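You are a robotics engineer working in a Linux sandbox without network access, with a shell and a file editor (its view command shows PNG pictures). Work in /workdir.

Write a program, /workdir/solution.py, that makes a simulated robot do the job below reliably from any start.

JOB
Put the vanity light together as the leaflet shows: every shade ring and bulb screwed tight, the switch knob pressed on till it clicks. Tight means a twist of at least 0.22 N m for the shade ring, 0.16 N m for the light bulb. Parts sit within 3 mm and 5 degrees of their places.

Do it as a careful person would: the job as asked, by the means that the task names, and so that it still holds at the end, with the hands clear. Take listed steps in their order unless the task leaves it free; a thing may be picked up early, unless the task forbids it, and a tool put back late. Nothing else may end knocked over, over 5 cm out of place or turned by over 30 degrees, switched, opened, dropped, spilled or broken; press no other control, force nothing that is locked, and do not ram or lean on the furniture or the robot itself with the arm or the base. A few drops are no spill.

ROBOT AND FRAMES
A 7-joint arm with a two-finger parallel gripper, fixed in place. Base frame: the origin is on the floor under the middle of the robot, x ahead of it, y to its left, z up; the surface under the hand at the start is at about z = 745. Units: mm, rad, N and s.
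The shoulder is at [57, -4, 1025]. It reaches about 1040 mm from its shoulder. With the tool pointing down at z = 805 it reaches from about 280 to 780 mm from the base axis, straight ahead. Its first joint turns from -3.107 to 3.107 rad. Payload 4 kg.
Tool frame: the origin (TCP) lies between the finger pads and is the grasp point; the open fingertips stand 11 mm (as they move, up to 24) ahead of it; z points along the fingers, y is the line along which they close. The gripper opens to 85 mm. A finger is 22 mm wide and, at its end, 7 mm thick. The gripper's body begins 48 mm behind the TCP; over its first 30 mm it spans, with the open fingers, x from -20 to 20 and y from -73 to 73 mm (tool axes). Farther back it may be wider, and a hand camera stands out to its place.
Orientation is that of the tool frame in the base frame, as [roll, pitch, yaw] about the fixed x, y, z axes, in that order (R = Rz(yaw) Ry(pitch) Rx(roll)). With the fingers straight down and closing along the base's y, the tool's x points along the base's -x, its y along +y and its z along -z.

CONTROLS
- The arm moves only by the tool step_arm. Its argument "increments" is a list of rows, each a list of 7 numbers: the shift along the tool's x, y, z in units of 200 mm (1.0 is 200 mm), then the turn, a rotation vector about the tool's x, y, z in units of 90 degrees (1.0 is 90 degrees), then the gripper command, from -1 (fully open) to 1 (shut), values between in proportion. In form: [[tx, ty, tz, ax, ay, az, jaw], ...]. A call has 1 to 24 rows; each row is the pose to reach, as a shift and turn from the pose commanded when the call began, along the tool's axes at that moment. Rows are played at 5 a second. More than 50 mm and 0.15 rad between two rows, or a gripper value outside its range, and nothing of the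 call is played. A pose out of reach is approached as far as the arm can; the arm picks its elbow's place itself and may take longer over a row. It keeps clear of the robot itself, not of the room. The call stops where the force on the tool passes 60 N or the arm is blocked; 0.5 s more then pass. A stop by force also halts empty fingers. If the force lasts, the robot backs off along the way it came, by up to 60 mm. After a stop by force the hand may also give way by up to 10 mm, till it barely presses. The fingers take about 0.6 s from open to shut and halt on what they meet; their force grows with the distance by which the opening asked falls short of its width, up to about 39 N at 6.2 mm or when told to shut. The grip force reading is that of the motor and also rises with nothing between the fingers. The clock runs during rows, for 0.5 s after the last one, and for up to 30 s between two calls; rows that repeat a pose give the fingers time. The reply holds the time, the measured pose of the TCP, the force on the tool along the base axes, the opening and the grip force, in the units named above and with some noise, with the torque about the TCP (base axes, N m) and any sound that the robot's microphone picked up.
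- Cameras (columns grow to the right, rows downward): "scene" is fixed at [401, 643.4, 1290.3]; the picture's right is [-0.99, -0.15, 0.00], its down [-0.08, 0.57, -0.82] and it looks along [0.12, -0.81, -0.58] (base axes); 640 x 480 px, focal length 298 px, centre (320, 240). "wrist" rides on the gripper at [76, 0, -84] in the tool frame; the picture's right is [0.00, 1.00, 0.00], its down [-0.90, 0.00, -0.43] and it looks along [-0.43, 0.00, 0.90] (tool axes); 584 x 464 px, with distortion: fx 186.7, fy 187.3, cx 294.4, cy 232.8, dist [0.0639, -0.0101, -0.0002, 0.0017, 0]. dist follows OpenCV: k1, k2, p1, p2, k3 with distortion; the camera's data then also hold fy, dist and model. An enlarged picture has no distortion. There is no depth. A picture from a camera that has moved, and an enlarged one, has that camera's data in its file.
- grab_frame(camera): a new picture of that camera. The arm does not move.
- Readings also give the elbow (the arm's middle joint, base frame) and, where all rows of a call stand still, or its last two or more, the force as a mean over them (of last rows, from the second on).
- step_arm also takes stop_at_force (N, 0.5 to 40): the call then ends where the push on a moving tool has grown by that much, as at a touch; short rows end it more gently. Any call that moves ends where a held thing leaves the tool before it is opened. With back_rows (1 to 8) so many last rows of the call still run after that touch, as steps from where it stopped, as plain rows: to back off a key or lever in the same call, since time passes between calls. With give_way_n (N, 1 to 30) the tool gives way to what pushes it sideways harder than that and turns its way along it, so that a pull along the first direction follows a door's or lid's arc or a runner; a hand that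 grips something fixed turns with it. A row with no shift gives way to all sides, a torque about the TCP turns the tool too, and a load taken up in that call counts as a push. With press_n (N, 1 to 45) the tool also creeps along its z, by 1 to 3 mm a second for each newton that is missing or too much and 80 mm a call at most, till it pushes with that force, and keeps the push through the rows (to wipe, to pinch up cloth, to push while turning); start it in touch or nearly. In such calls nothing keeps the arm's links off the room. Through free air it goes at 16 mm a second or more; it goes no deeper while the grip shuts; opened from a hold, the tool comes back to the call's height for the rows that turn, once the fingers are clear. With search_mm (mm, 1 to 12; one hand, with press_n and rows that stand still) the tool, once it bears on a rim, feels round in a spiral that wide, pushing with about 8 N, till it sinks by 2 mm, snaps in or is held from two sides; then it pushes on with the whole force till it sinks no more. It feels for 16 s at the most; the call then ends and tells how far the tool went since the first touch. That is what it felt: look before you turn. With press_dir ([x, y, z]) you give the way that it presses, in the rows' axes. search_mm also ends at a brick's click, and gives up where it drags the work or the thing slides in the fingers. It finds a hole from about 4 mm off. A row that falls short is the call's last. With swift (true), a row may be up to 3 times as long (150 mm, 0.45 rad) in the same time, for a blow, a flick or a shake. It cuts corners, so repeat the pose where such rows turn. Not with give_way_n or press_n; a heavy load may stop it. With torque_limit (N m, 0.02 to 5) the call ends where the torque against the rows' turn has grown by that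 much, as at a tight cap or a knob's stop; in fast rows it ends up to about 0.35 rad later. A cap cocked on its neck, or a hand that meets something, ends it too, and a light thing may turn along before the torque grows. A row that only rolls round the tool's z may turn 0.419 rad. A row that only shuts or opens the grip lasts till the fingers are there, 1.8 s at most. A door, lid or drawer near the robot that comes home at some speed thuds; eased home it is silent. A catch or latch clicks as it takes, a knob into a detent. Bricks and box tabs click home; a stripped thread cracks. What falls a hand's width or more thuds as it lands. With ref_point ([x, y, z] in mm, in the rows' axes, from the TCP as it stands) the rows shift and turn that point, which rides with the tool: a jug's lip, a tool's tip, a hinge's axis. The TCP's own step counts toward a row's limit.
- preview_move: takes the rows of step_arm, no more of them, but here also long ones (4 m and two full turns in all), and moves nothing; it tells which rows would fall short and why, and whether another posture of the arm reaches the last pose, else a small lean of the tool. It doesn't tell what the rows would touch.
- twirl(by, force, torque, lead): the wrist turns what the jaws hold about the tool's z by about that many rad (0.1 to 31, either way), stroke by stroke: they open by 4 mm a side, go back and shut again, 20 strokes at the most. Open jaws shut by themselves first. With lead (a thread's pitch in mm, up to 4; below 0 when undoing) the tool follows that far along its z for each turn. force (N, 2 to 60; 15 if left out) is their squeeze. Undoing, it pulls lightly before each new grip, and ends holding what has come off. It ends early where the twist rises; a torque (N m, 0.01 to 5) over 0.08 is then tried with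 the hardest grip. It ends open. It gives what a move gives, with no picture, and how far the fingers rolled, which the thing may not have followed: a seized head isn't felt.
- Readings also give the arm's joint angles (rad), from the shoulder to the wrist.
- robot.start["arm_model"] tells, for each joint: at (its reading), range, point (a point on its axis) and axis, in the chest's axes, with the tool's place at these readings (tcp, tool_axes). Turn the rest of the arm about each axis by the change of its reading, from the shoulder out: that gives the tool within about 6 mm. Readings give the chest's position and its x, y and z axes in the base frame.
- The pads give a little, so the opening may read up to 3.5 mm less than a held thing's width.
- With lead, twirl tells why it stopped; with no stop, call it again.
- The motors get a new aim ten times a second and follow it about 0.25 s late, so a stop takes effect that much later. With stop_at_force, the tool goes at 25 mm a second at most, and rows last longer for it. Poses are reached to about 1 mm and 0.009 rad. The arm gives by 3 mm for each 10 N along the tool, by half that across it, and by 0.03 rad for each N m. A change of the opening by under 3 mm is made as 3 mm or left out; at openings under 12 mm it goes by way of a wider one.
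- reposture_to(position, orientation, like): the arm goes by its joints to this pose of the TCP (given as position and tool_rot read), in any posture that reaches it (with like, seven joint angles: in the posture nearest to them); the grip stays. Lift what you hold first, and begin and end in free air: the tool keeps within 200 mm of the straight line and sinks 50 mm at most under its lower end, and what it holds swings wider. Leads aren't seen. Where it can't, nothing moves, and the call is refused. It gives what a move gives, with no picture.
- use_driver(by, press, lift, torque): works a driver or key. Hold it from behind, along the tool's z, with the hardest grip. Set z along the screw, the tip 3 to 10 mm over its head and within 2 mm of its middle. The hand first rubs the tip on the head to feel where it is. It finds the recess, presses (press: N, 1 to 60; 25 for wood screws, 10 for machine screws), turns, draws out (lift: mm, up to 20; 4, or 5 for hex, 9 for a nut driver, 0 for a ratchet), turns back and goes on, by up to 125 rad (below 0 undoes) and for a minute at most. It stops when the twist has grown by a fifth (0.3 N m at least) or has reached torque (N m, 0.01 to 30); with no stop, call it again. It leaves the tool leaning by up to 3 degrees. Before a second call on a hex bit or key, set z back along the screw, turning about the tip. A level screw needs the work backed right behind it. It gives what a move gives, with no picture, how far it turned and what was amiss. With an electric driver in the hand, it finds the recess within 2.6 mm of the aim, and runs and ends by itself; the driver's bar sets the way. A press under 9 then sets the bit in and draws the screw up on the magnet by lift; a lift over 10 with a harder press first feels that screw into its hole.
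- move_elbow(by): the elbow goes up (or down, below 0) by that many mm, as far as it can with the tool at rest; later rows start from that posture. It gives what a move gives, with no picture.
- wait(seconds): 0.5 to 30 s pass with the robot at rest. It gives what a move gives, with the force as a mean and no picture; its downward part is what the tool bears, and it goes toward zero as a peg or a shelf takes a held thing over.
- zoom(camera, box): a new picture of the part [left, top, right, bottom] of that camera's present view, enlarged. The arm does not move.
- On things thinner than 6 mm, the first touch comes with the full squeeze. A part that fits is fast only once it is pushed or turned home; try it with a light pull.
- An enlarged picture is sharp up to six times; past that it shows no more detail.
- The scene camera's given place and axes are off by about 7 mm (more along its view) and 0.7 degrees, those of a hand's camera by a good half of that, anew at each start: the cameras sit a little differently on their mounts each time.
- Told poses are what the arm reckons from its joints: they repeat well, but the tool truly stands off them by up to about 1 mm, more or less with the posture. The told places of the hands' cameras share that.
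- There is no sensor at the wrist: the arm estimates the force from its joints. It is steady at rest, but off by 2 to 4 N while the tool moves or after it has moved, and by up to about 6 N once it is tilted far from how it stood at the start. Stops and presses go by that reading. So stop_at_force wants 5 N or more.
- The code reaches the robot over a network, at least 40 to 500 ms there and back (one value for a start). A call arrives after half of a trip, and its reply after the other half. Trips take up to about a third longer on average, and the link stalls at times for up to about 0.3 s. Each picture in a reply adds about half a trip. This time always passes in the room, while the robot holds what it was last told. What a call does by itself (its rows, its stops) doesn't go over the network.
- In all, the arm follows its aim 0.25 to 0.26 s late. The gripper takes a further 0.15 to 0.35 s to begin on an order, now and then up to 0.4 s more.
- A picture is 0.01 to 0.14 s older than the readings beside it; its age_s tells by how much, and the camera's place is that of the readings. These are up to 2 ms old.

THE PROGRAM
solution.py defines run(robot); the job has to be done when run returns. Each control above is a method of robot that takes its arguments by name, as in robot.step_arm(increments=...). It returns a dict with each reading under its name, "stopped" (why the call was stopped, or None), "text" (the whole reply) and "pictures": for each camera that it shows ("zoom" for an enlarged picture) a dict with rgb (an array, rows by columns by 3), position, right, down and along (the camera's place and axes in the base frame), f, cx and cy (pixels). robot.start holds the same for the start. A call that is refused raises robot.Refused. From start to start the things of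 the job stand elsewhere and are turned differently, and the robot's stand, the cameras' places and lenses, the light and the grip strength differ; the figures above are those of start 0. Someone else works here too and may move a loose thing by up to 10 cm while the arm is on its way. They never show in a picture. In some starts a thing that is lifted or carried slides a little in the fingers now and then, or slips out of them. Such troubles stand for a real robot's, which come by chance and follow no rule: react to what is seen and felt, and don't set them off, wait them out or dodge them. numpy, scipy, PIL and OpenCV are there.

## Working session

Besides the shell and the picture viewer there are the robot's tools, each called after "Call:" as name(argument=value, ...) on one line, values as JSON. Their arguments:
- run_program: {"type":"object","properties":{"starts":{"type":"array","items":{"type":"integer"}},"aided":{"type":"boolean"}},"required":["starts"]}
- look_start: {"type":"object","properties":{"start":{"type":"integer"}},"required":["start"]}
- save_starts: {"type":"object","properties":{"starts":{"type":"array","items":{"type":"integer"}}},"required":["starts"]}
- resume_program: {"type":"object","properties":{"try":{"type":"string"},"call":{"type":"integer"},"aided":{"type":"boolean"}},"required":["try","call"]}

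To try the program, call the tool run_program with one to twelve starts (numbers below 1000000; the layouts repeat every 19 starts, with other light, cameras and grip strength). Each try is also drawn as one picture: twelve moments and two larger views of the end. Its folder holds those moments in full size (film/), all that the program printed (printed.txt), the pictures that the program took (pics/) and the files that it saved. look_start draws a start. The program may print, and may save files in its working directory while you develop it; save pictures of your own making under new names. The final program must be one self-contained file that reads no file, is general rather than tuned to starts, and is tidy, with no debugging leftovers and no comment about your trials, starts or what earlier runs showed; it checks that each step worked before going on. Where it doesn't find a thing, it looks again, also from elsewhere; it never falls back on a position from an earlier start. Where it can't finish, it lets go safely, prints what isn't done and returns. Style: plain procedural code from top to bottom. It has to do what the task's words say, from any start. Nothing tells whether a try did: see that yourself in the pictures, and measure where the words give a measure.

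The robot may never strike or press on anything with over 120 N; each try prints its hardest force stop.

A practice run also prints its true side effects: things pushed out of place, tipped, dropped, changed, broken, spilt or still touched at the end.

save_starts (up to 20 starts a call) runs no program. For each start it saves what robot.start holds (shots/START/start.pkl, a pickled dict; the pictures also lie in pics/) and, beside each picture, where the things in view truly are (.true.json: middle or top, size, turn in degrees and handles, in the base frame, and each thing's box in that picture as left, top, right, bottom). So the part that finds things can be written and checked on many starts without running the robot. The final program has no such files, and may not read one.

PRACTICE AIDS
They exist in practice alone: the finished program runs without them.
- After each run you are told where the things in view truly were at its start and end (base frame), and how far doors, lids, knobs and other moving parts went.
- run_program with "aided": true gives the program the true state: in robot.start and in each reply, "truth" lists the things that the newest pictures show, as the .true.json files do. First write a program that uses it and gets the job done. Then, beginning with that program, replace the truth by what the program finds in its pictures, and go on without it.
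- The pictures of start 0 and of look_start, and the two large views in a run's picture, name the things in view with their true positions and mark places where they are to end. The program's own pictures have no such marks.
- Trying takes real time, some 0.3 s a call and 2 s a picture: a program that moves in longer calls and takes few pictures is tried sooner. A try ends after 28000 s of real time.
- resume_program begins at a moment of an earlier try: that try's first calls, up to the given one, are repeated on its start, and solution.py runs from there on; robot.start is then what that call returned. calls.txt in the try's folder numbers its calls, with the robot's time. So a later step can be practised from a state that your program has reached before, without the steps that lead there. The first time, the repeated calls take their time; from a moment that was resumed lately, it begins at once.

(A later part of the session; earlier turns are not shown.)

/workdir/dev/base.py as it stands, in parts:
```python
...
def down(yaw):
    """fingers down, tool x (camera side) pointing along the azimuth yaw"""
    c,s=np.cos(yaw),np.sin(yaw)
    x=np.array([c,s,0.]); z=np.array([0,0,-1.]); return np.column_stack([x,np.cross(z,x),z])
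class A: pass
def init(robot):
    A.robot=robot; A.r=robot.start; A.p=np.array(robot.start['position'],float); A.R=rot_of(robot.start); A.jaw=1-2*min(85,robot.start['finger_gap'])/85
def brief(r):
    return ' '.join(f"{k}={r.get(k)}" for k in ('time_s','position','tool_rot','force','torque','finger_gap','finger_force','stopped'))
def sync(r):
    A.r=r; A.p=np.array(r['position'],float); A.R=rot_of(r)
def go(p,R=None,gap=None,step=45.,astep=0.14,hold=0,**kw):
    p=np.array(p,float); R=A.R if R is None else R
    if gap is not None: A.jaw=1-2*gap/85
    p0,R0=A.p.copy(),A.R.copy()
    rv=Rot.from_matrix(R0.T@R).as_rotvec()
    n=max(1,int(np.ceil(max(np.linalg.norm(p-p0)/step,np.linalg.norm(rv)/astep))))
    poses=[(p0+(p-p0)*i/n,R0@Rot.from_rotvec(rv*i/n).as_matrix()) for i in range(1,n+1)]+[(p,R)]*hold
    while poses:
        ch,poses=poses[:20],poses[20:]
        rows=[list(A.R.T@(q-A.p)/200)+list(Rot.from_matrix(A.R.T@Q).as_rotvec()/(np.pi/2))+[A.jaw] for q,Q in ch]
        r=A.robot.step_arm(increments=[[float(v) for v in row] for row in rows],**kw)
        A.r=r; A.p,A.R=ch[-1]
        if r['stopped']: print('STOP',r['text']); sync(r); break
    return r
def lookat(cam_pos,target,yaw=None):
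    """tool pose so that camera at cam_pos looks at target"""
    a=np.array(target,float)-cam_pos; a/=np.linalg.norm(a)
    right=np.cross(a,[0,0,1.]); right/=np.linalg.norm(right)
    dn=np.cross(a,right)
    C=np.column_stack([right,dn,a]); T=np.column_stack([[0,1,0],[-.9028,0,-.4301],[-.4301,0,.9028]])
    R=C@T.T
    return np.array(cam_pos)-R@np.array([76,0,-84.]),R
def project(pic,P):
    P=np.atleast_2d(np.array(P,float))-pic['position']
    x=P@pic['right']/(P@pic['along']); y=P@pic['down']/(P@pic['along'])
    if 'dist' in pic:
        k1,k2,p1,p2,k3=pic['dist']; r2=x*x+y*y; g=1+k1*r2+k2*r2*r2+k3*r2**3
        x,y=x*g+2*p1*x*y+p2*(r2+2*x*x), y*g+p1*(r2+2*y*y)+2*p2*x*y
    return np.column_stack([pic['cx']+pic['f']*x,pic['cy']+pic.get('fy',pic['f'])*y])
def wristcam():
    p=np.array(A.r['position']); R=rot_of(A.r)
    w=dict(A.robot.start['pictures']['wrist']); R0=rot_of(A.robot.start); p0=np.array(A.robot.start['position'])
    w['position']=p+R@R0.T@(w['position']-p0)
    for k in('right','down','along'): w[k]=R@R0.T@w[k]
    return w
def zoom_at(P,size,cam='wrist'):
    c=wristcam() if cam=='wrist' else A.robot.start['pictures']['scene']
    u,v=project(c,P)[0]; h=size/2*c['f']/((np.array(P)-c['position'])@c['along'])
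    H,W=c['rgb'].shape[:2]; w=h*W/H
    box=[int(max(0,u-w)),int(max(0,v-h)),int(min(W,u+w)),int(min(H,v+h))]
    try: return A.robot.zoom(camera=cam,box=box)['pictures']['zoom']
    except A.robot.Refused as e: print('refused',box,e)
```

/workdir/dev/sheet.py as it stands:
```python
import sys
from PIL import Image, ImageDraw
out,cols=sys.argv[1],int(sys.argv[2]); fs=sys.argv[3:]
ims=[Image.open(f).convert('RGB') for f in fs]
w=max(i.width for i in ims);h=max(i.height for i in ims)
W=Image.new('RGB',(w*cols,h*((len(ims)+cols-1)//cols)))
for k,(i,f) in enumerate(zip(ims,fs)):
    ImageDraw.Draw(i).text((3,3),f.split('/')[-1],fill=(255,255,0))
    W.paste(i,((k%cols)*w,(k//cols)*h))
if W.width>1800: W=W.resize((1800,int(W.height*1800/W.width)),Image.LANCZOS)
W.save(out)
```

View /workdir/v/a.png

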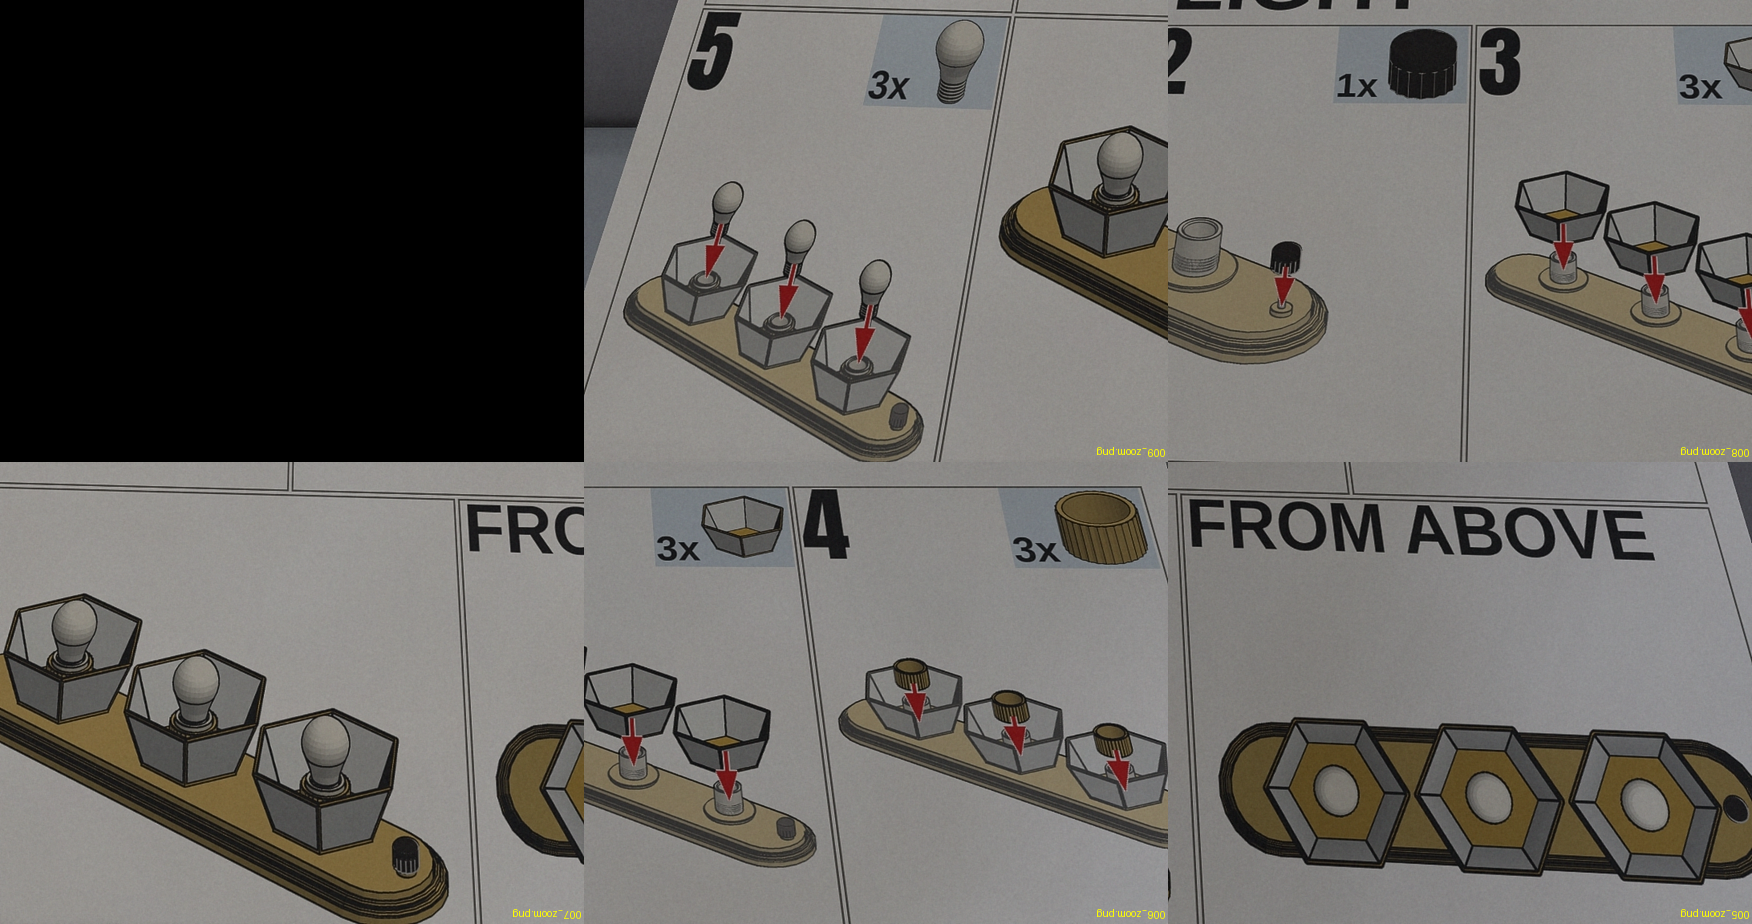

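View /workdir/v/b.png

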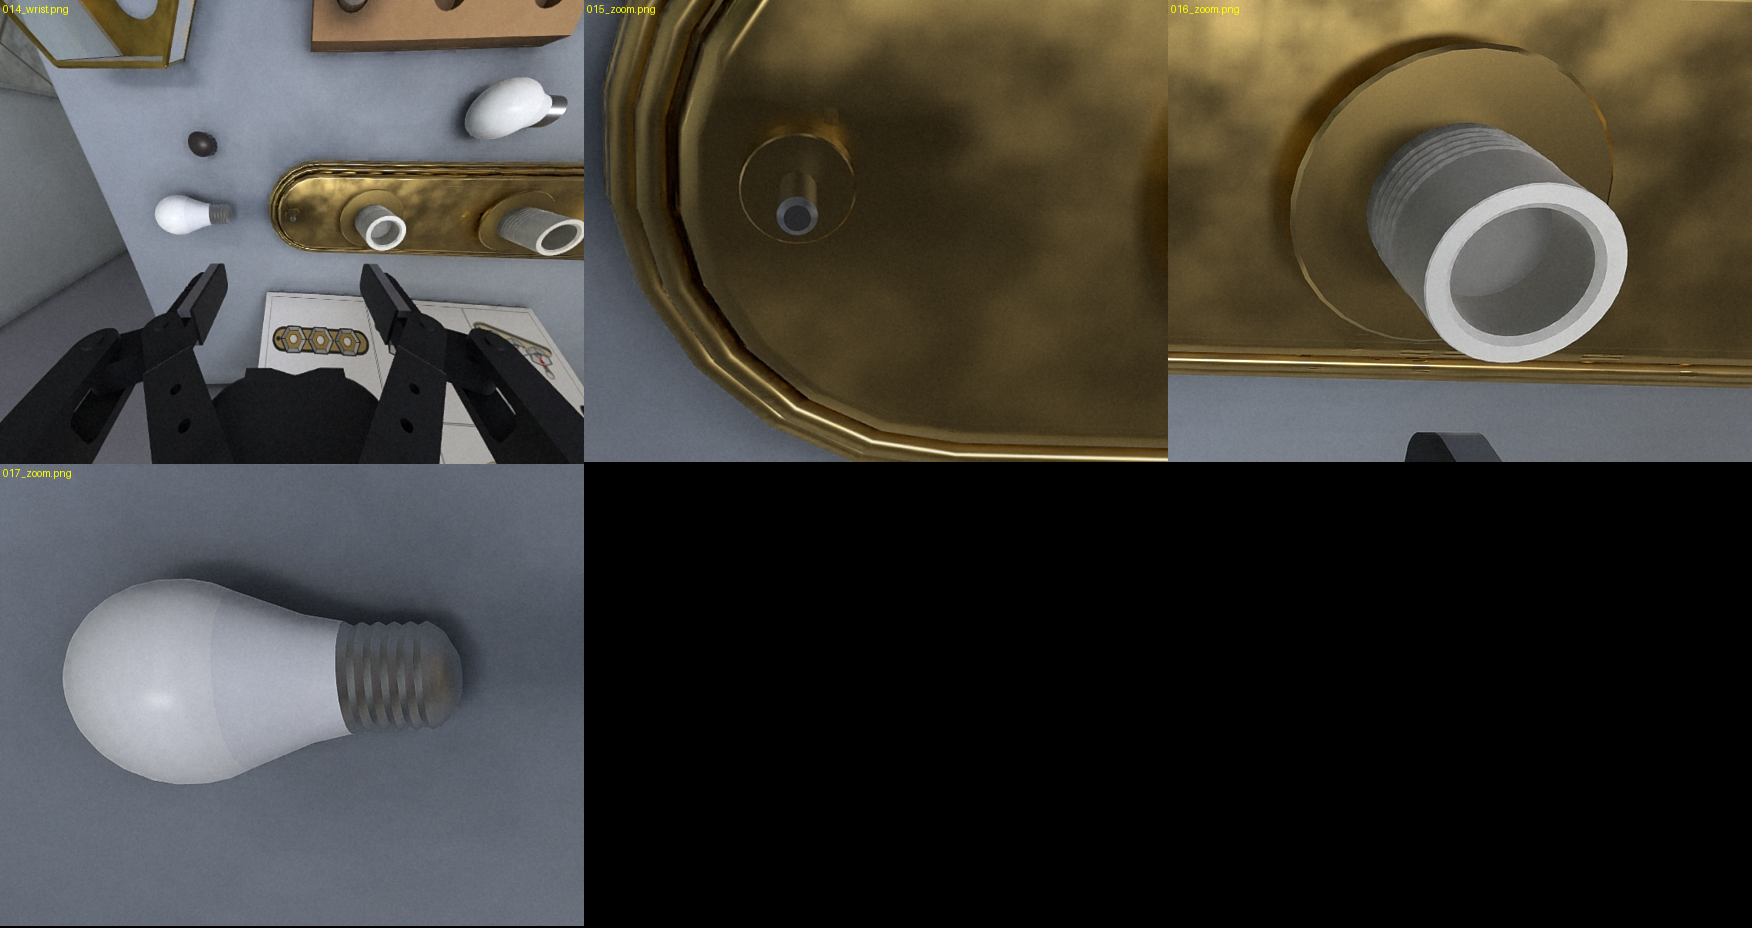

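View /workdir/v/c.png

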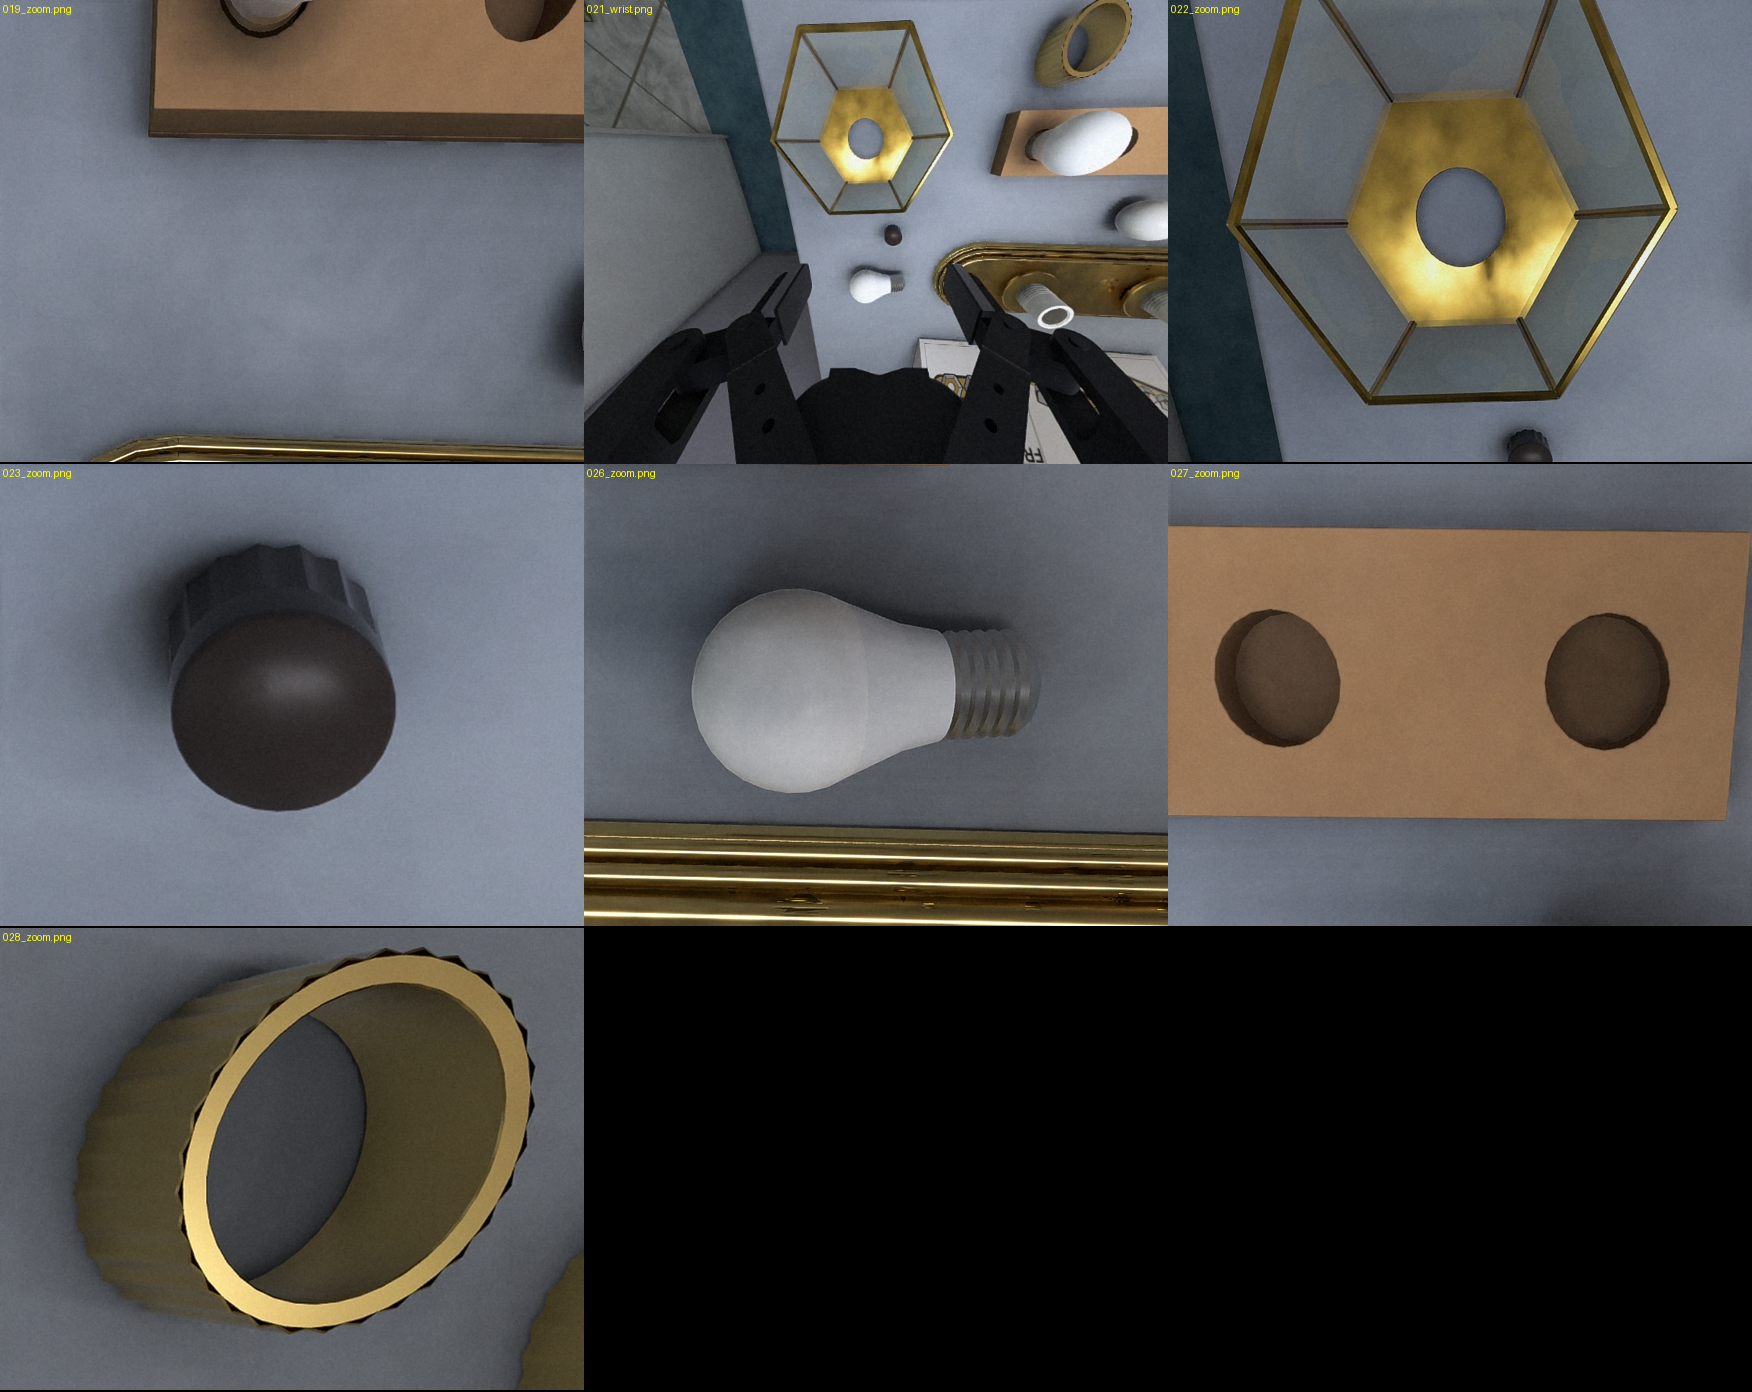

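Call:
look_start(start=2)

```text
time_s: 0.0
position: [540.2, -52.1, 1002.0]
tool_rot: [3.141, -0.001, 3.142]
force: [0.0, 0.0, 0.0]
torque: [0.0, 0.0, 0.0]
finger_gap: 85.1
finger_force: 0.1
joint angles: [0.312, 0.499, 0.681, 1.436, -0.316, 1.318, -2.754]
elbow: [256.9, 56.8, 1392.0]
chest position: [-0.2, 0.1, 1025.0]
chest axes: [[1.0, 0.0, 0.0], [0.0, 1.0, 0.0], [0.0, 0.0, 1.0]]
pictures: runs/004_start2/pics/000_scene.png, runs/004_start2/pics/000_wrist.png
```

```bash
cd /workdir; cat > dev/e1.py <<'E'
def run(robot):
    init(robot)
    print(robot.start['truth'])
    print([m for m in dir(robot) if not m.startswith('_')])
    # calibration-style views of the bar, for measuring the parts
    log=[]
    def shot(P,s):
        z=zoom_at(P,s); 
    for yaw,cam in ((np.pi,(560,-20,960)),(np.pi-1.2,(600,60,930)),(np.pi-2.4,(720,60,930)),(np.pi-1.2,(560,100,900))):
        R=down(yaw); p=np.array(cam)-R@np.array([76,0,-84.]); p[2]=max(p[2],870)
        r=go(p+[0,0,40],R); r=go(p,R,hold=1); print(brief(r),r['joint angles'])
        r=robot.grab_frame(camera='wrist'); print(r.keys())
        shot([645,-70,780],60); shot([646,10,800],110); shot([649,172,800],110)
    print(r['truth'])
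E
cat dev/base.py dev/e1.py > solution.py
```

```text
(no output)
```

Call:
run_program(starts=[2], aided=true)

```text
start 2: the program ran to its end; ended at 13 s after 24 calls; force stops 0; side effects: none; picture: runs/005_start2/film.png
truly, at the start (base frame, mm): lamp bar middle [649.0, 172.0, 781.0], turned -91.0 degrees; glass shade middle [620.0, 589.0, 775.0], turned -83.0 degrees; glass shade middle [432.0, 493.0, 775.0], turned 101.0 degrees; glass shade middle [453.0, -214.0, 775.0], turned -88.0 degrees; shade ring middle [476.0, 331.0, 760.0], turned -94.0 degrees; light bulb middle [541.0, 131.0, 765.0], turned 28.0 degrees; shade ring middle [386.0, -29.0, 760.0], turned -23.0 degrees; light bulb middle [646.0, -199.0, 765.0], turned 12.0 degrees; shade ring middle [450.0, 251.0, 760.0], turned 20.0 degrees; light bulb middle [460.0, -35.0, 790.0], turned -90.0 degrees; switch knob middle [568.0, -179.0, 756.0], turned -159.0 degrees; bulb holder middle [460.0, 40.0, 756.0], turned -90.0 degrees; leaflet middle [891.0, 83.0, 878.0], turned -93.0 degrees
truly, at the end (base frame, mm): lamp bar middle [649.0, 172.0, 781.0], turned -91.0 degrees; glass shade middle [620.0, 589.0, 775.0], turned -83.0 degrees; glass shade middle [432.0, 493.0, 775.0], turned 101.0 degrees; glass shade middle [453.0, -214.0, 775.0], turned -88.0 degrees; shade ring middle [476.0, 331.0, 760.0], turned -94.0 degrees; light bulb middle [541.0, 131.0, 765.0], turned 28.0 degrees; shade ring middle [386.0, -29.0, 760.0], turned -23.0 degrees; light bulb middle [646.0, -199.0, 765.0], turned 12.0 degrees; shade ring middle [450.0, 251.0, 760.0], turned 20.0 degrees; light bulb middle [460.0, -35.0, 790.0], turned -90.0 degrees; switch knob middle [568.0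, -179.0, 756.0], turned -159.0 degrees; bulb holder middle [460.0, 40.0, 756.0], turned -90.0 degrees; leaflet middle [891.0, 83.0, 878.0], turned -93.0 degrees
52, 1.89, 1.344, -1.527, 1.906, -3.04]
dict_keys(['stopped', 'text', 'taken', 'truth', 'pictures'])
time_s=8.5 position=[631.7, -12.6, 825.3] tool_rot=[3.117, 0.003, 2.402] force=[2.5, 0.2, 14.3] torque=[0.68, -0.27, -0.09] finger_gap=86.8 finger_force=3.9 stopped=None [0.565, 1.428, 1.749, 1.386, -1.487, 1.77, -3.044]
dict_keys(['stopped', 'text', 'taken', 'truth', 'pictures'])
time_s=12.3 position=[615.3, -91.6, 817.0] tool_rot=[3.138, 0.003, -2.686] force=[0.0, 0.6, 1.5] torque=[0.05, 0.14, -0.08] finger_gap=85.1 finger_force=0.1 stopped=None [0.443, 1.363, 1.627, 1.407, -1.377, 1.662, -1.709]
dict_keys(['stopped', 'text', 'taken', 'truth', 'pictures'])
[{'name': 'lamp bar', 'centre': [649.0, 172.0, 781.0], 'size': [569.0, 124.0, 72.0], 'yaw': -91.0, 'tilt': 0, 'foot_top_z': [745.0, 817.0]}, {'name': 'glass shade', 'centre': [620.0, 589.0, 775.0], 'size': [155.0, 134.0, 60.0], 'yaw': -83.0, 'tilt': 0, 'foot_top_z': [745.0, 805.0]}, {'name': 'glass shade', 'centre': [432.0, 493.0, 775.0], 'size': [155.0, 134.0, 60.0], 'yaw': 101.0, 'tilt': 0, 'foot_top_z': [745.0, 805.0]}, {'name': 'glass shade', 'centre': [453.0, -214.0, 775.0], 'size': [155.0, 134.0, 60.0], 'yaw': -88.0, 'tilt': 0, 'foot_top_z': [745.0, 805.0]}, {'name': 'shade ring', 'centre': [476.0, 331.0, 760.0], 'size': [47.0, 47.0, 30.0], 'yaw': -94.0, 'tilt': 0, 'foot_top_z': [745.0, 775.0]}, {'name': 'light bulb', 'centre': [541.0, 131.0, 765.0], 'size': [47.0, 47.0, 83.0], 'yaw': 28.0, 'tilt': 79, 'foot_top_z': [728.0, 802.0]}, {'name': 'shade ring', 'centre': [386.0, -29.0, 760.0], 'size': [47.0, 47.0, 30.0], 'yaw': -23.0, 'tilt': 0, 'foot_top_z':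 [745.0, 775.0]}, {'name': 'light bulb', 'centre': [646.0, -199.0, 765.0], 'size': [47.0, 47.0, 83.0], 'yaw': 12.0, 'tilt': 79, 'foot_top_z': [725.0, 805.0]}, {'name': 'shade ring', 'centre': [450.0, 251.0, 760.0], 'size': [47.0, 47.0, 30.0], 'yaw': 20.0, 'tilt': 0, 'foot_top_z': [745.0, 775.0]}, {'name': 'light bulb', 'centre': [460.0, -35.0, 790.0], 'size': [47.0, 47.0, 83.0], 'yaw': -90.0, 'tilt': 0, 'foot_top_z': [749.0, 832.0]}, {'name': 'switch knob', 'centre': [568.0, -179.0, 756.0], 'size': [24.0, 24.0, 22.0], 'yaw': -159.0, 'tilt': 0, 'foot_top_z': [745.0, 767.0]}, {'name': 'bulb holder', 'centre': [460.0, 40.0, 756.0], 'size': [210.0, 60.0, 22.0], 'yaw': -90.0, 'tilt': 0, 'foot_top_z': [745.0, 767.0]}, {'name': 'leaflet', 'centre': [891.0, 83.0, 878.0], 'size': [420.0, 193.0, 265.0], 'yaw': -93.0, 'tilt': 0, 'foot_top_z': [745.0, 1010.0]}]
```

```bash
cd /workdir; cut -c1-420 runs/005_start2/printed.txt
```

```text
[{'name': 'lamp bar', 'centre': [649.0, 172.0, 781.0], 'size': [569.0, 124.0, 72.0], 'yaw': -91.0, 'tilt': 0, 'foot_top_z': [745.0, 817.0]}, {'name': 'glass shade', 'centre': [620.0, 589.0, 775.0], 'size': [155.0, 134.0, 60.0], 'yaw': -83.0, 'tilt': 0, 'foot_top_z': [745.0, 805.0]}, {'name': 'glass shade', 'centre': [432.0, 493.0, 775.0], 'size': [155.0, 134.0, 60.0], 'yaw': 101.0, 'tilt': 0, 'foot_top_z': [745.0, 80
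['Refused', 'start']
time_s=2.1 position=[636.1, -20.1, 875.8] tool_rot=[3.141, -0.002, 3.14] force=[0.0, 0.2, 0.1] torque=[0.12, 0.05, -0.09] finger_gap=85.1 finger_force=0.0 stopped=None [0.265, 0.827, 0.602, 1.269, -0.466, 1.183, -2.786]
dict_keys(['stopped', 'text', 'taken', 'truth', 'pictures'])
time_s=6.3 position=[629.1, -14.3, 856.8] tool_rot=[3.138, 0.002, 2.418] force=[-0.6, 0.3, 0.0] torque=[0.12, -0.01, 0.0] finger_gap=85.1 finger_force=0.1 stopped=None [0.545, 1.452, 1.89, 1.344, -1.527, 1.906, -3.04]
dict_keys(['stopped', 'text', 'taken', 'truth', 'pictures'])
time_s=8.5 position=[631.7, -12.6, 825.3] tool_rot=[3.117, 0.003, 2.402] force=[2.5, 0.2, 14.3] torque=[0.68, -0.27, -0.09] finger_gap=86.8 finger_force=3.9 stopped=None [0.565, 1.428, 1.749, 1.386, -1.487, 1.77, -3.044]
dict_keys(['stopped', 'text', 'taken', 'truth', 'pictures'])
time_s=12.3 position=[615.3, -91.6, 817.0] tool_rot=[3.138, 0.003, -2.686] force=[0.0, 0.6, 1.5] torque=[0.05, 0.14, -0.08] finger_gap=85.1 finger_force=0.1 stopped=None [0.443, 1.363, 1.627, 1.407, -1.377, 1.662, -1.709]
dict_keys(['stopped', 'text', 'taken', 'truth', 'pictures'])
[{'name': 'lamp bar', 'centre': [649.0, 172.0, 781.0], 'size': [569.0, 124.0, 72.0], 'yaw': -91.0, 'tilt': 0, 'foot_top_z': [745.0, 817.0]}, {'name': 'glass shade', 'centre': [620.0, 589.0, 775.0], 'size': [155.0, 134.0, 60.0], 'yaw': -83.0, 'tilt': 0, 'foot_top_z': [745.0, 805.0]}, {'name': 'glass shade', 'centre': [432.0, 493.0, 775.0], 'size': [155.0, 134.0, 60.0], 'yaw': 101.0, 'tilt': 0, 'foot_top_z': [745.0, 80
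```

View /workdir/runs/004_start2/pics/000_scene.png

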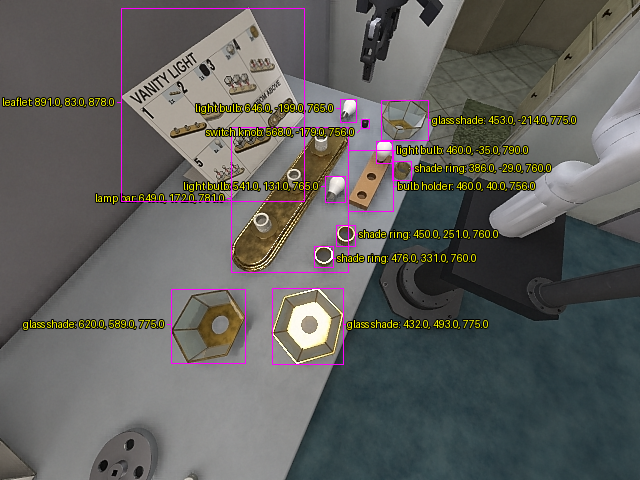

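View /workdir/runs/005_start2/film.png

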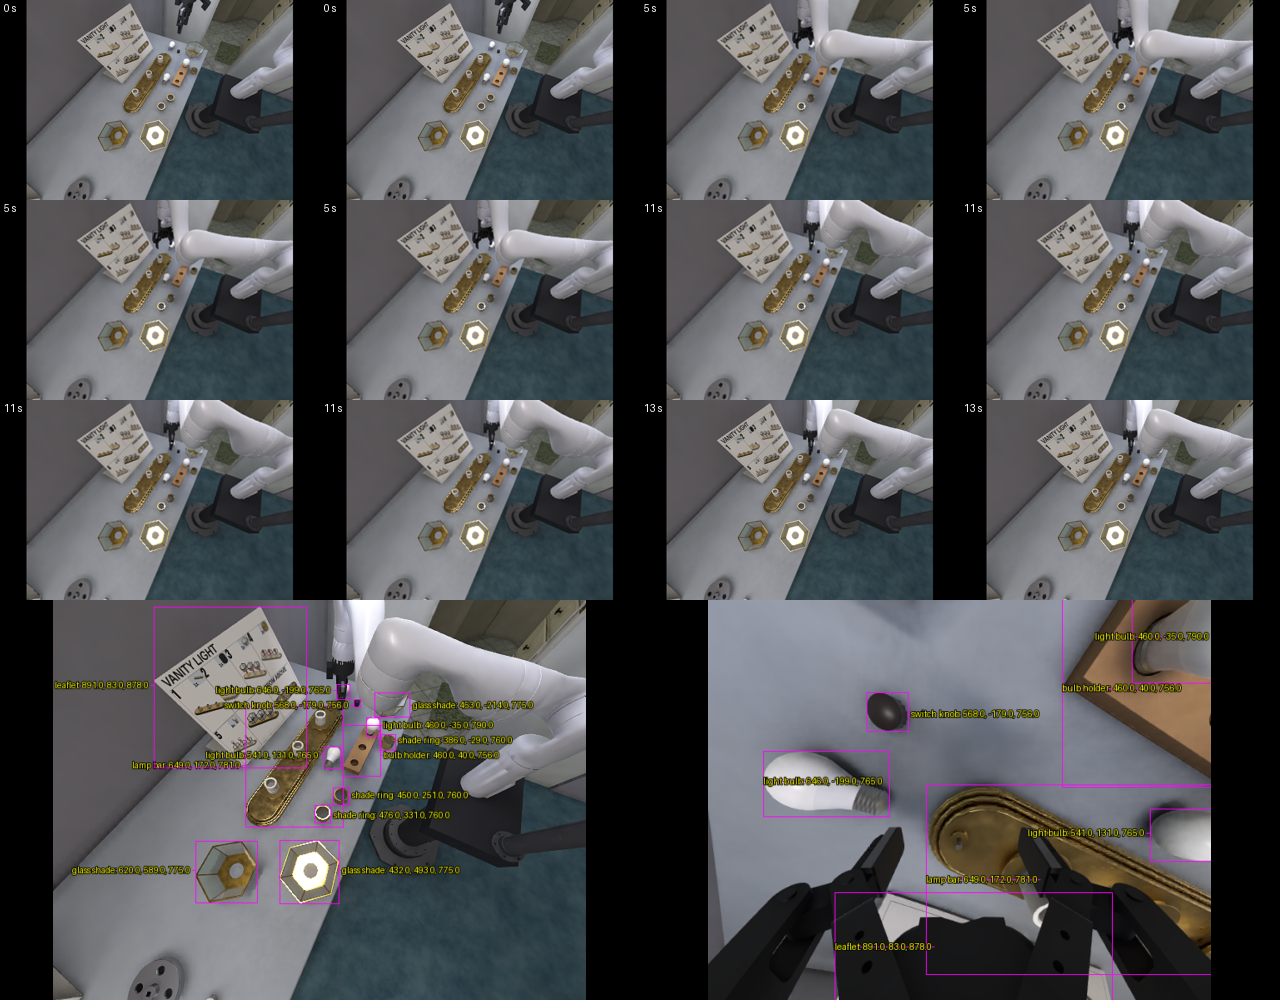

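```bash
cd /workdir
cat > dev/kin.py <<'E'
import numpy as np, pickle
from scipy.spatial.transform import Rotation as Rot
def load(s): return pickle.load(open(f'/workdir/shots/{s}/start.pkl','rb'))
def fk(m,q,chest):
    R=np.eye(3); t=np.zeros(3); pts=[];axs=[]
    for a,p,d in zip(np.array(m['axis']),np.array(m['point']),np.array(q)-m['at']):
        pts.append(R@p+t+chest); axs.append(R@a)
        Q=Rot.from_rotvec(a/np.linalg.norm(a)*d).as_matrix()
        t=R@(p-Q@p)+t; R=R@Q
    return R@m['tcp']+t+chest, R@np.array(m['tool_axes']).T, np.array(pts),np.array(axs)
if __name__=='__main__':
    np.set_printoptions(precision=3,suppress=True)
    for s in (0,2,9,11):
        st=load(s); m=st['arm_model']; c=np.array(st['chest position'])
        p,R,pts,axs=fk(m,np.zeros(7),c)
        print(s,p); print(R); print(np.hstack([pts,axs]))
    for s in range(19): print(s,load(s)['joint angles'])
E
python3 dev/kin.py
```

```text
0 [  59.772    1.188 2069.296]
[[-1.  0.  0.]
 [-0. -1. -0.]
 [ 0. -0.  1.]]
[[  59.8     -0.1    896.3      0.       0.       1.   ]
 [  59.783   -5.541 1024.7     -0.       1.       0.   ]
 [  59.796  -11.815 1235.074   -0.      -0.      -1.   ]
 [  59.802   -5.486 1445.446    0.       1.      -0.   ]
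 [  59.811    0.911 1653.883   -0.      -0.      -1.   ]
 [  59.852    1.106 1759.796   -0.       1.      -0.   ]
 [  59.806    1.251 1927.196   -0.       0.      -1.   ]]
2 [  59.709    1.555 2069.578]
[[-1. -0.  0.]
 [ 0. -1. -0.]
 [ 0. -0.  1.]]
[[  59.8      0.1    896.6      0.       0.       1.   ]
 [  59.848   -5.276 1025.      -0.       1.       0.   ]
 [  59.815  -11.645 1235.33     0.      -0.      -1.   ]
 [  59.799   -5.245 1445.699   -0.       1.      -0.   ]
 [  59.776    1.09  1654.142    0.       0.      -1.   ]
 [  59.739    1.266 1760.078    0.       1.       0.   ]
 [  59.733    1.493 1927.578   -0.       0.      -1.   ]]
9 [  60.098    1.32  2069.555]
[[-1.  0.  0.]
 [-0. -1. -0.]
 [ 0. -0.  1.]]
[[  60.1     -0.1    896.5      0.       0.       1.   ]
 [  60.063   -5.508 1024.9     -0.       1.       0.   ]
 [  60.113  -11.811 1235.288   -0.       0.      -1.   ]
 [  60.039   -5.452 1445.662   -0.       1.       0.   ]
 [  60.051    0.902 1654.148   -0.       0.      -1.   ]
 [  60.016    1.081 1760.055   -0.       1.       0.   ]
 [  60.023    1.293 1927.555   -0.       0.      -1.   ]]
11 [  59.94     1.214 2069.386]
[[-1.  0. -0.]
 [-0. -1.  0.]
 [-0.  0.  1.]]
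[[  60.      -0.1    896.4      0.       0.       1.   ]
 [  60.053   -5.476 1024.8      0.       1.       0.   ]
 [  59.996  -11.823 1235.163    0.       0.      -1.   ]
 [  59.963   -5.435 1445.535   -0.       1.      -0.   ]
 [  59.923    0.901 1653.955    0.      -0.      -1.   ]
 [  59.926    1.062 1759.885    0.       1.       0.   ]
 [  59.953    1.261 1927.385    0.      -0.      -1.   ]]
0 [-0.625, 0.305, 0.159, 1.517, -0.049, 1.323, -2.353]
1 [0.625, 0.452, -0.08, 1.232, 0.037, 1.457, 2.44]
2 [0.312, 0.499, 0.681, 1.436, -0.316, 1.318, -2.754]
3 [0.0, 0.284, -0.651, 1.442, 0.171, 1.475, 2.494]
4 [1.075, 0.405, 0.0, 1.379, 0.0, 1.361, 2.065]
5 [-0.08, 0.487, 0.651, 1.342, -0.29, 1.408, -2.419]
6 [-0.031, 0.284, -0.679, 1.421, 0.178, 1.497, 2.503]
7 [0.175, 0.325, 0.632, 1.436, -0.194, 1.443, -2.684]
8 [0.056, 0.29, -0.607, 1.51, 0.168, 1.395, 2.468]
9 [-0.049, 0.328, -0.672, 1.621, 0.213, 1.265, 2.48]
10 [1.299, 0.363, -0.04, 1.58, 0.016, 1.199, 1.799]
11 [0.749, 0.276, -0.056, 1.578, 0.016, 1.29, 2.335]
12 [-0.579, 0.478, -1.105, 1.55, 0.431, 1.382, 2.578]
13 [0.904, 0.571, 1.662, 1.517, -0.571, 1.665, -2.426]
14 [-0.634, 0.422, -1.309, 1.574, 0.408, 1.461, 2.442]
15 [-0.391, 0.382, -1.077, 1.422, 0.335, 1.532, 2.477]
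16 [-0.286, 0.358, -0.785, 1.684, 0.271, 1.21, 2.58]
17 [-0.759, 0.618, -1.548, 1.426, 0.621, 1.676, 2.431]
18 [-0.398, 0.412, -1.119, 1.482, 0.37, 1.478, 2.417]
```

```bash
cd /workdir; python3 - <<'E'
s=open('dev/base.py').read()
a=s.index('def go('); b=s.index('def lookat')
s=s[:a]+'''def go(p,R=None,gap=None,step=45.,astep=0.14,hold=0,**kw):
    p=np.array(p,float); R=A.R if R is None else R
    if gap is not None: A.jaw=1-2*gap/85
    p0,R0=A.p.copy(),A.R.copy()
    rv=Rot.from_matrix(R0.T@R).as_rotvec()
    n=max(1,int(np.ceil(max(np.linalg.norm(p-p0)/step,np.linalg.norm(rv)/astep))))
    poses=[(p0+(p-p0)*i/n,R0@Rot.from_rotvec(rv*i/n).as_matrix()) for i in range(1,n+1)]+[(p,R)]*hold
    while poses:
        ch,poses=poses[:24],poses[24:]
        rows=[list(A.R.T@(q-A.p)/200)+list(Rot.from_matrix(A.R.T@Q).as_rotvec()/(np.pi/2))+[A.jaw] for q,Q in ch]
        r=A.robot.step_arm(increments=[[float(v) for v in row] for row in rows],**kw)
        sync(r)
        if r['stopped']: print('STOP',r['stopped']); break
    return r
def grip(gap,n=1):
    A.jaw=1-2*gap/85
    r=A.robot.step_arm(increments=[[0,0,0,0,0,0,A.jaw]]*n); sync(r); return r
def extra(r):
    return ' | '.join(l for l in r['text'].split('\\n') if l.split(':')[0] not in ('chest position','chest axes','elbow'))
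def fk(q):
    m=A.robot.start['arm_model']; chest=np.array(A.robot.start['chest position'])
    R=np.eye(3); t=np.zeros(3); pts=[];axs=[]
    for a,p,d in zip(np.array(m['axis']),np.array(m['point']),np.array(q)-m['at']):
        pts.append(R@p+t+chest); axs.append(R@a)
        Q=Rot.from_rotvec(a/np.linalg.norm(a)*d).as_matrix()
        t=R@(p-Q@p)+t; R=R@Q
    return R@m['tcp']+t+chest, R@np.array(m['tool_axes']).T, np.array(pts),np.array(axs)
def ik(p,R,q=None):
    if q is None: q=np.array([-np.arctan2(p[1],p[0]-60),0.6,0,1.2,0,1.2,0])
    q=np.array(q,float); W=np.array([1,1,0.02,1,1,1,1.])
    for i in range(100):
        pp,RR,pts,axs=fk(q)
        e=np.r_[(p-pp)/300,Rot.from_matrix(R@RR.T).as_rotvec()]
        if np.abs(e).max()<1e-4: break
        J=np.vstack([np.cross(axs,pp-pts).T/300,axs.T])*W
        d=W*(J.T@np.linalg.solve(J@J.T+1e-3*np.eye(6),e)); q+=d*min(1,0.4/np.abs(d).max())
    return q,np.abs(e).max()
def repost(p,R):
    q,e=ik(np.array(p,float),R); q[6]=(q[6]+np.pi)%(2*np.pi)-np.pi
    r=A.robot.reposture_to(position=[float(v) for v in p],orientation=[float(v) for v in Rot.from_matrix(R).as_euler('xyz')],like=[float(v) for v in q]); sync(r)
    print('repost',np.round(q,2),extra(r)); return r
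'''+s[b:]
open('dev/base.py','w').write(s)
E
cat > dev/e1.py <<'E'
def run(robot):
    init(robot)
    sc=robot.start['pictures']['scene']; print(sc['position'],sc['along'])
    P=np.array([450,-120,1000.])
    v=sc['position']-(P+[0,0,90]); v/=np.linalg.norm(v)
    z=np.array([0,0,-1.]); z-=v*(z@v); z/=np.linalg.norm(z)
    log=[]
    repost([450,0,1030],down(0))
    for x,gaps in ((np.cross(v,z),(85,)),(-np.cross(v,z),(85,)),(-v,(85,55,25,0))):
        R=np.column_stack([x,np.cross(z,x),z]); 
        repost(P,R)
        for g in gaps:
            r=grip(g,4); print(extra(r))
            c=P-R[:,2]*(120 if len(gaps)==1 or g==85 else 50)
            pic=zoom_at(c,330 if len(gaps)==1 or g==85 else 190,'scene'); log.append((pic,A.p,A.R,g))
    pickle.dump(log,open('hand.pkl','wb'))
E
cat dev/base.py dev/e1.py > solution.py
```

```text
(no output)
```

Call:
run_program(starts=[3])

```text
start 3: the program ran to its end; ended at 42 s after 16 calls; force stops 0; side effects: none; picture: runs/006_start3/film.png
truly, at the start (base frame, mm): lamp bar middle [576.0, 185.0, 781.0], turned -89.0 degrees; glass shade middle [718.0, 594.0, 775.0], turned -17.0 degrees; glass shade middle [493.0, 638.0, 775.0], turned 76.0 degrees; glass shade middle [651.0, -217.0, 775.0], turned -78.0 degrees; shade ring middle [457.0, 231.0, 760.0], turned -9.0 degrees; light bulb middle [321.0, 31.0, 765.0], turned 149.0 degrees; shade ring middle [445.0, 310.0, 760.0], turned 129.0 degrees; light bulb middle [325.0, 142.0, 765.0], turned 157.0 degrees; shade ring middle [366.0, 489.0, 760.0], turned 21.0 degrees; light bulb middle [391.0, -237.0, 765.0], turned -70.0 degrees; switch knob middle [692.0, -43.0, 756.0], turned 59.0 degrees; bulb holder middle [410.0, 40.0,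 756.0], turned -90.0 degrees; leaflet middle [765.0, 220.0, 878.0], turned -92.0 degrees
truly, at the end (base frame, mm): lamp bar middle [576.0, 185.0, 781.0], turned -89.0 degrees; glass shade middle [718.0, 594.0, 775.0], turned -17.0 degrees; glass shade middle [493.0, 638.0, 775.0], turned 76.0 degrees; glass shade middle [651.0, -217.0, 775.0], turned -78.0 degrees; shade ring middle [457.0, 231.0, 760.0], turned -9.0 degrees; light bulb middle [321.0, 31.0, 765.0], turned 149.0 degrees; shade ring middle [445.0, 310.0, 760.0], turned 129.0 degrees; light bulb middle [325.0, 142.0, 765.0], turned 157.0 degrees; shade ring middle [366.0, 489.0, 760.0], turned 21.0 degrees; light bulb middle [391.0, -237.0, 765.0], turned -70.0 degrees; switch knob middle [692.0, -43.0, 756.0], turned 59.0 degrees; bulb holder middle [410.0, 40.0, 756.0], turned -90.0 degrees
0.47, -3.0] | torque: [-0.12, 0.34, -0.1] | finger_gap: 85.1 | finger_force: 0.0 | joint angles: [0.087, 0.321, 0.04, 1.752, 0.504, 1.208, -0.394] | joints allow a turn about the tool's z of: [4.363, -3.665]
repost [ 0.05  0.32 -0.    1.75  0.51  1.22  2.74] time_s: 23.4 | position: [449.8, -120.1, 999.7] | tool_rot: [-2.656, 0.0, 3.013] | force: [0.4, -0.3, 0.1] | torque: [0.07, 0.0, 0.1] | finger_gap: 85.1 | finger_force: 0.0 | joint angles: [0.03, 0.323, -0.031, 1.747, 0.522, 1.218, 2.733]
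time_s: 25.1 | position: [449.8, -120.0, 999.7] | tool_rot: [-2.656, 0.002, 3.013] | force: [0.3, -0.2, 0.0] | mean force: [0.32, -0.16, 0.01] | torque: [0.05, -0.01, 0.12] | finger_gap: 85.1 | finger_force: 0.1 | joint angles: [0.03, 0.323, -0.031, 1.747, 0.522, 1.218, 2.731] | joints allow a turn about the tool's z of: [6.283, -0.349]
repost [ 0.05  0.32 -0.    1.75  0.51  1.22  1.17] time_s: 31.4 | position: [450.3, -119.6, 1000.1] | tool_rot: [3.138, 0.492, 1.44] | force: [-1.8, -0.7, -1.3] | torque: [0.15, -0.28, 0.16] | finger_gap: 85.1 | finger_force: 0.0 | joint angles: [0.065, 0.323, 0.009, 1.749, 0.515, 1.215, 1.166]
time_s: 33.1 | position: [450.3, -119.7, 1000.0] | tool_rot: [3.138, 0.492, 1.44] | force: [-1.9, -0.7, -1.3] | mean force: [-1.83, -0.68, -1.31] | torque: [0.16, -0.29, 0.16] | finger_gap: 85.1 | finger_force: 0.0 | joint angles: [0.065, 0.323, 0.009, 1.749, 0.515, 1.215, 1.166] | joints allow a turn about the tool's z of: [5.934, -2.094]
time_s: 36.0 | position: [450.3, -119.7, 1000.0] | tool_rot: [3.138, 0.492, 1.44] | force: [-1.8, -0.6, -1.3] | mean force: [-1.82, -0.7, -1.37] | torque: [0.14, -0.29, 0.17] | finger_gap: 55.1 | finger_force: 0.1 | joint angles: [0.065, 0.323, 0.009, 1.749, 0.515, 1.215, 1.166] | joints allow a turn about the tool's z of: [5.934, -2.094]
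time_s: 38.8 | position: [450.3, -119.7, 1000.0] | tool_rot: [3.138, 0.492, 1.44] | force: [-1.8, -0.7, -1.5] | mean force: [-1.79, -0.69, -1.43] | torque: [0.13, -0.28, 0.17] | finger_gap: 25.1 | finger_force: 0.1 | joint angles: [0.065, 0.323, 0.009, 1.749, 0.515, 1.215, 1.166] | joints allow a turn about the tool's z of: [5.934, -2.094]
time_s: 41.6 | position: [450.3, -119.7, 1000.0] | tool_rot: [3.138, 0.492, 1.44] | force: [-1.8, -0.7, -1.5] | mean force: [-1.77, -0.63, -1.42] | torque: [0.14, -0.28, 0.16] | finger_gap: 0.0 | finger_force: 21.8 | joint angles: [0.065, 0.323, 0.009, 1.749, 0.515, 1.215, 1.166] | joints allow a turn about the tool's z of: [5.934, -2.094]
```

```bash
cd /workdir; ls runs/006_start3; cat > dev/hand.py <<'E'
import pickle,cv2,numpy as np,glob
exec(open('dev/base.py').read())
log=pickle.load(open(glob.glob('runs/006_start3/**/hand.pkl',recursive=True)[0],'rb'))
out=[]
for i,(pic,p,R,g) in enumerate(log):
    ax=0 if i<2 else 1
    s=2.0 if i<3 else 4.0; z0=-290 if i<3 else -120
    u,v=np.meshgrid(np.arange(600),np.arange(640))
    a=(u-300)/s; z=v/s+z0
    P=p+a.reshape(-1,1)*R[:,ax]+z.reshape(-1,1)*R[:,2]
    uv=project(pic,P).reshape(640,600,2).astype(np.float32)
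    im=cv2.remap(pic['rgb'],uv[...,0],uv[...,1],cv2.INTER_LINEAR); im=(255*(im/255.)**0.6).astype(np.uint8)
    st=20 if i<3 else 10
    for k in range(-300,300,st):
        x=int(300+k*s); y=int((k-z0)*s)
        ov=im.copy(); cv2.line(ov,(x,0),(x,640),(255,0,0),1); cv2.line(ov,(0,y),(600,y),(255,0,0),1); im=cv2.addWeighted(ov,.35,im,.65,0)
        cv2.putText(im,str(k),(x-10,630),0,.35,(255,255,0)); cv2.putText(im,str(k),(0,y+4),0,.35,(255,255,0))
    out.append(im)
cv2.imwrite('v/a.png',np.vstack([np.hstack(out[:3]),np.hstack(out[3:])])[...,::-1])
E
python3 dev/hand.py
```

```text
calls.txt
film
film.png
hand.pkl
pics
printed.txt
solution.py
```

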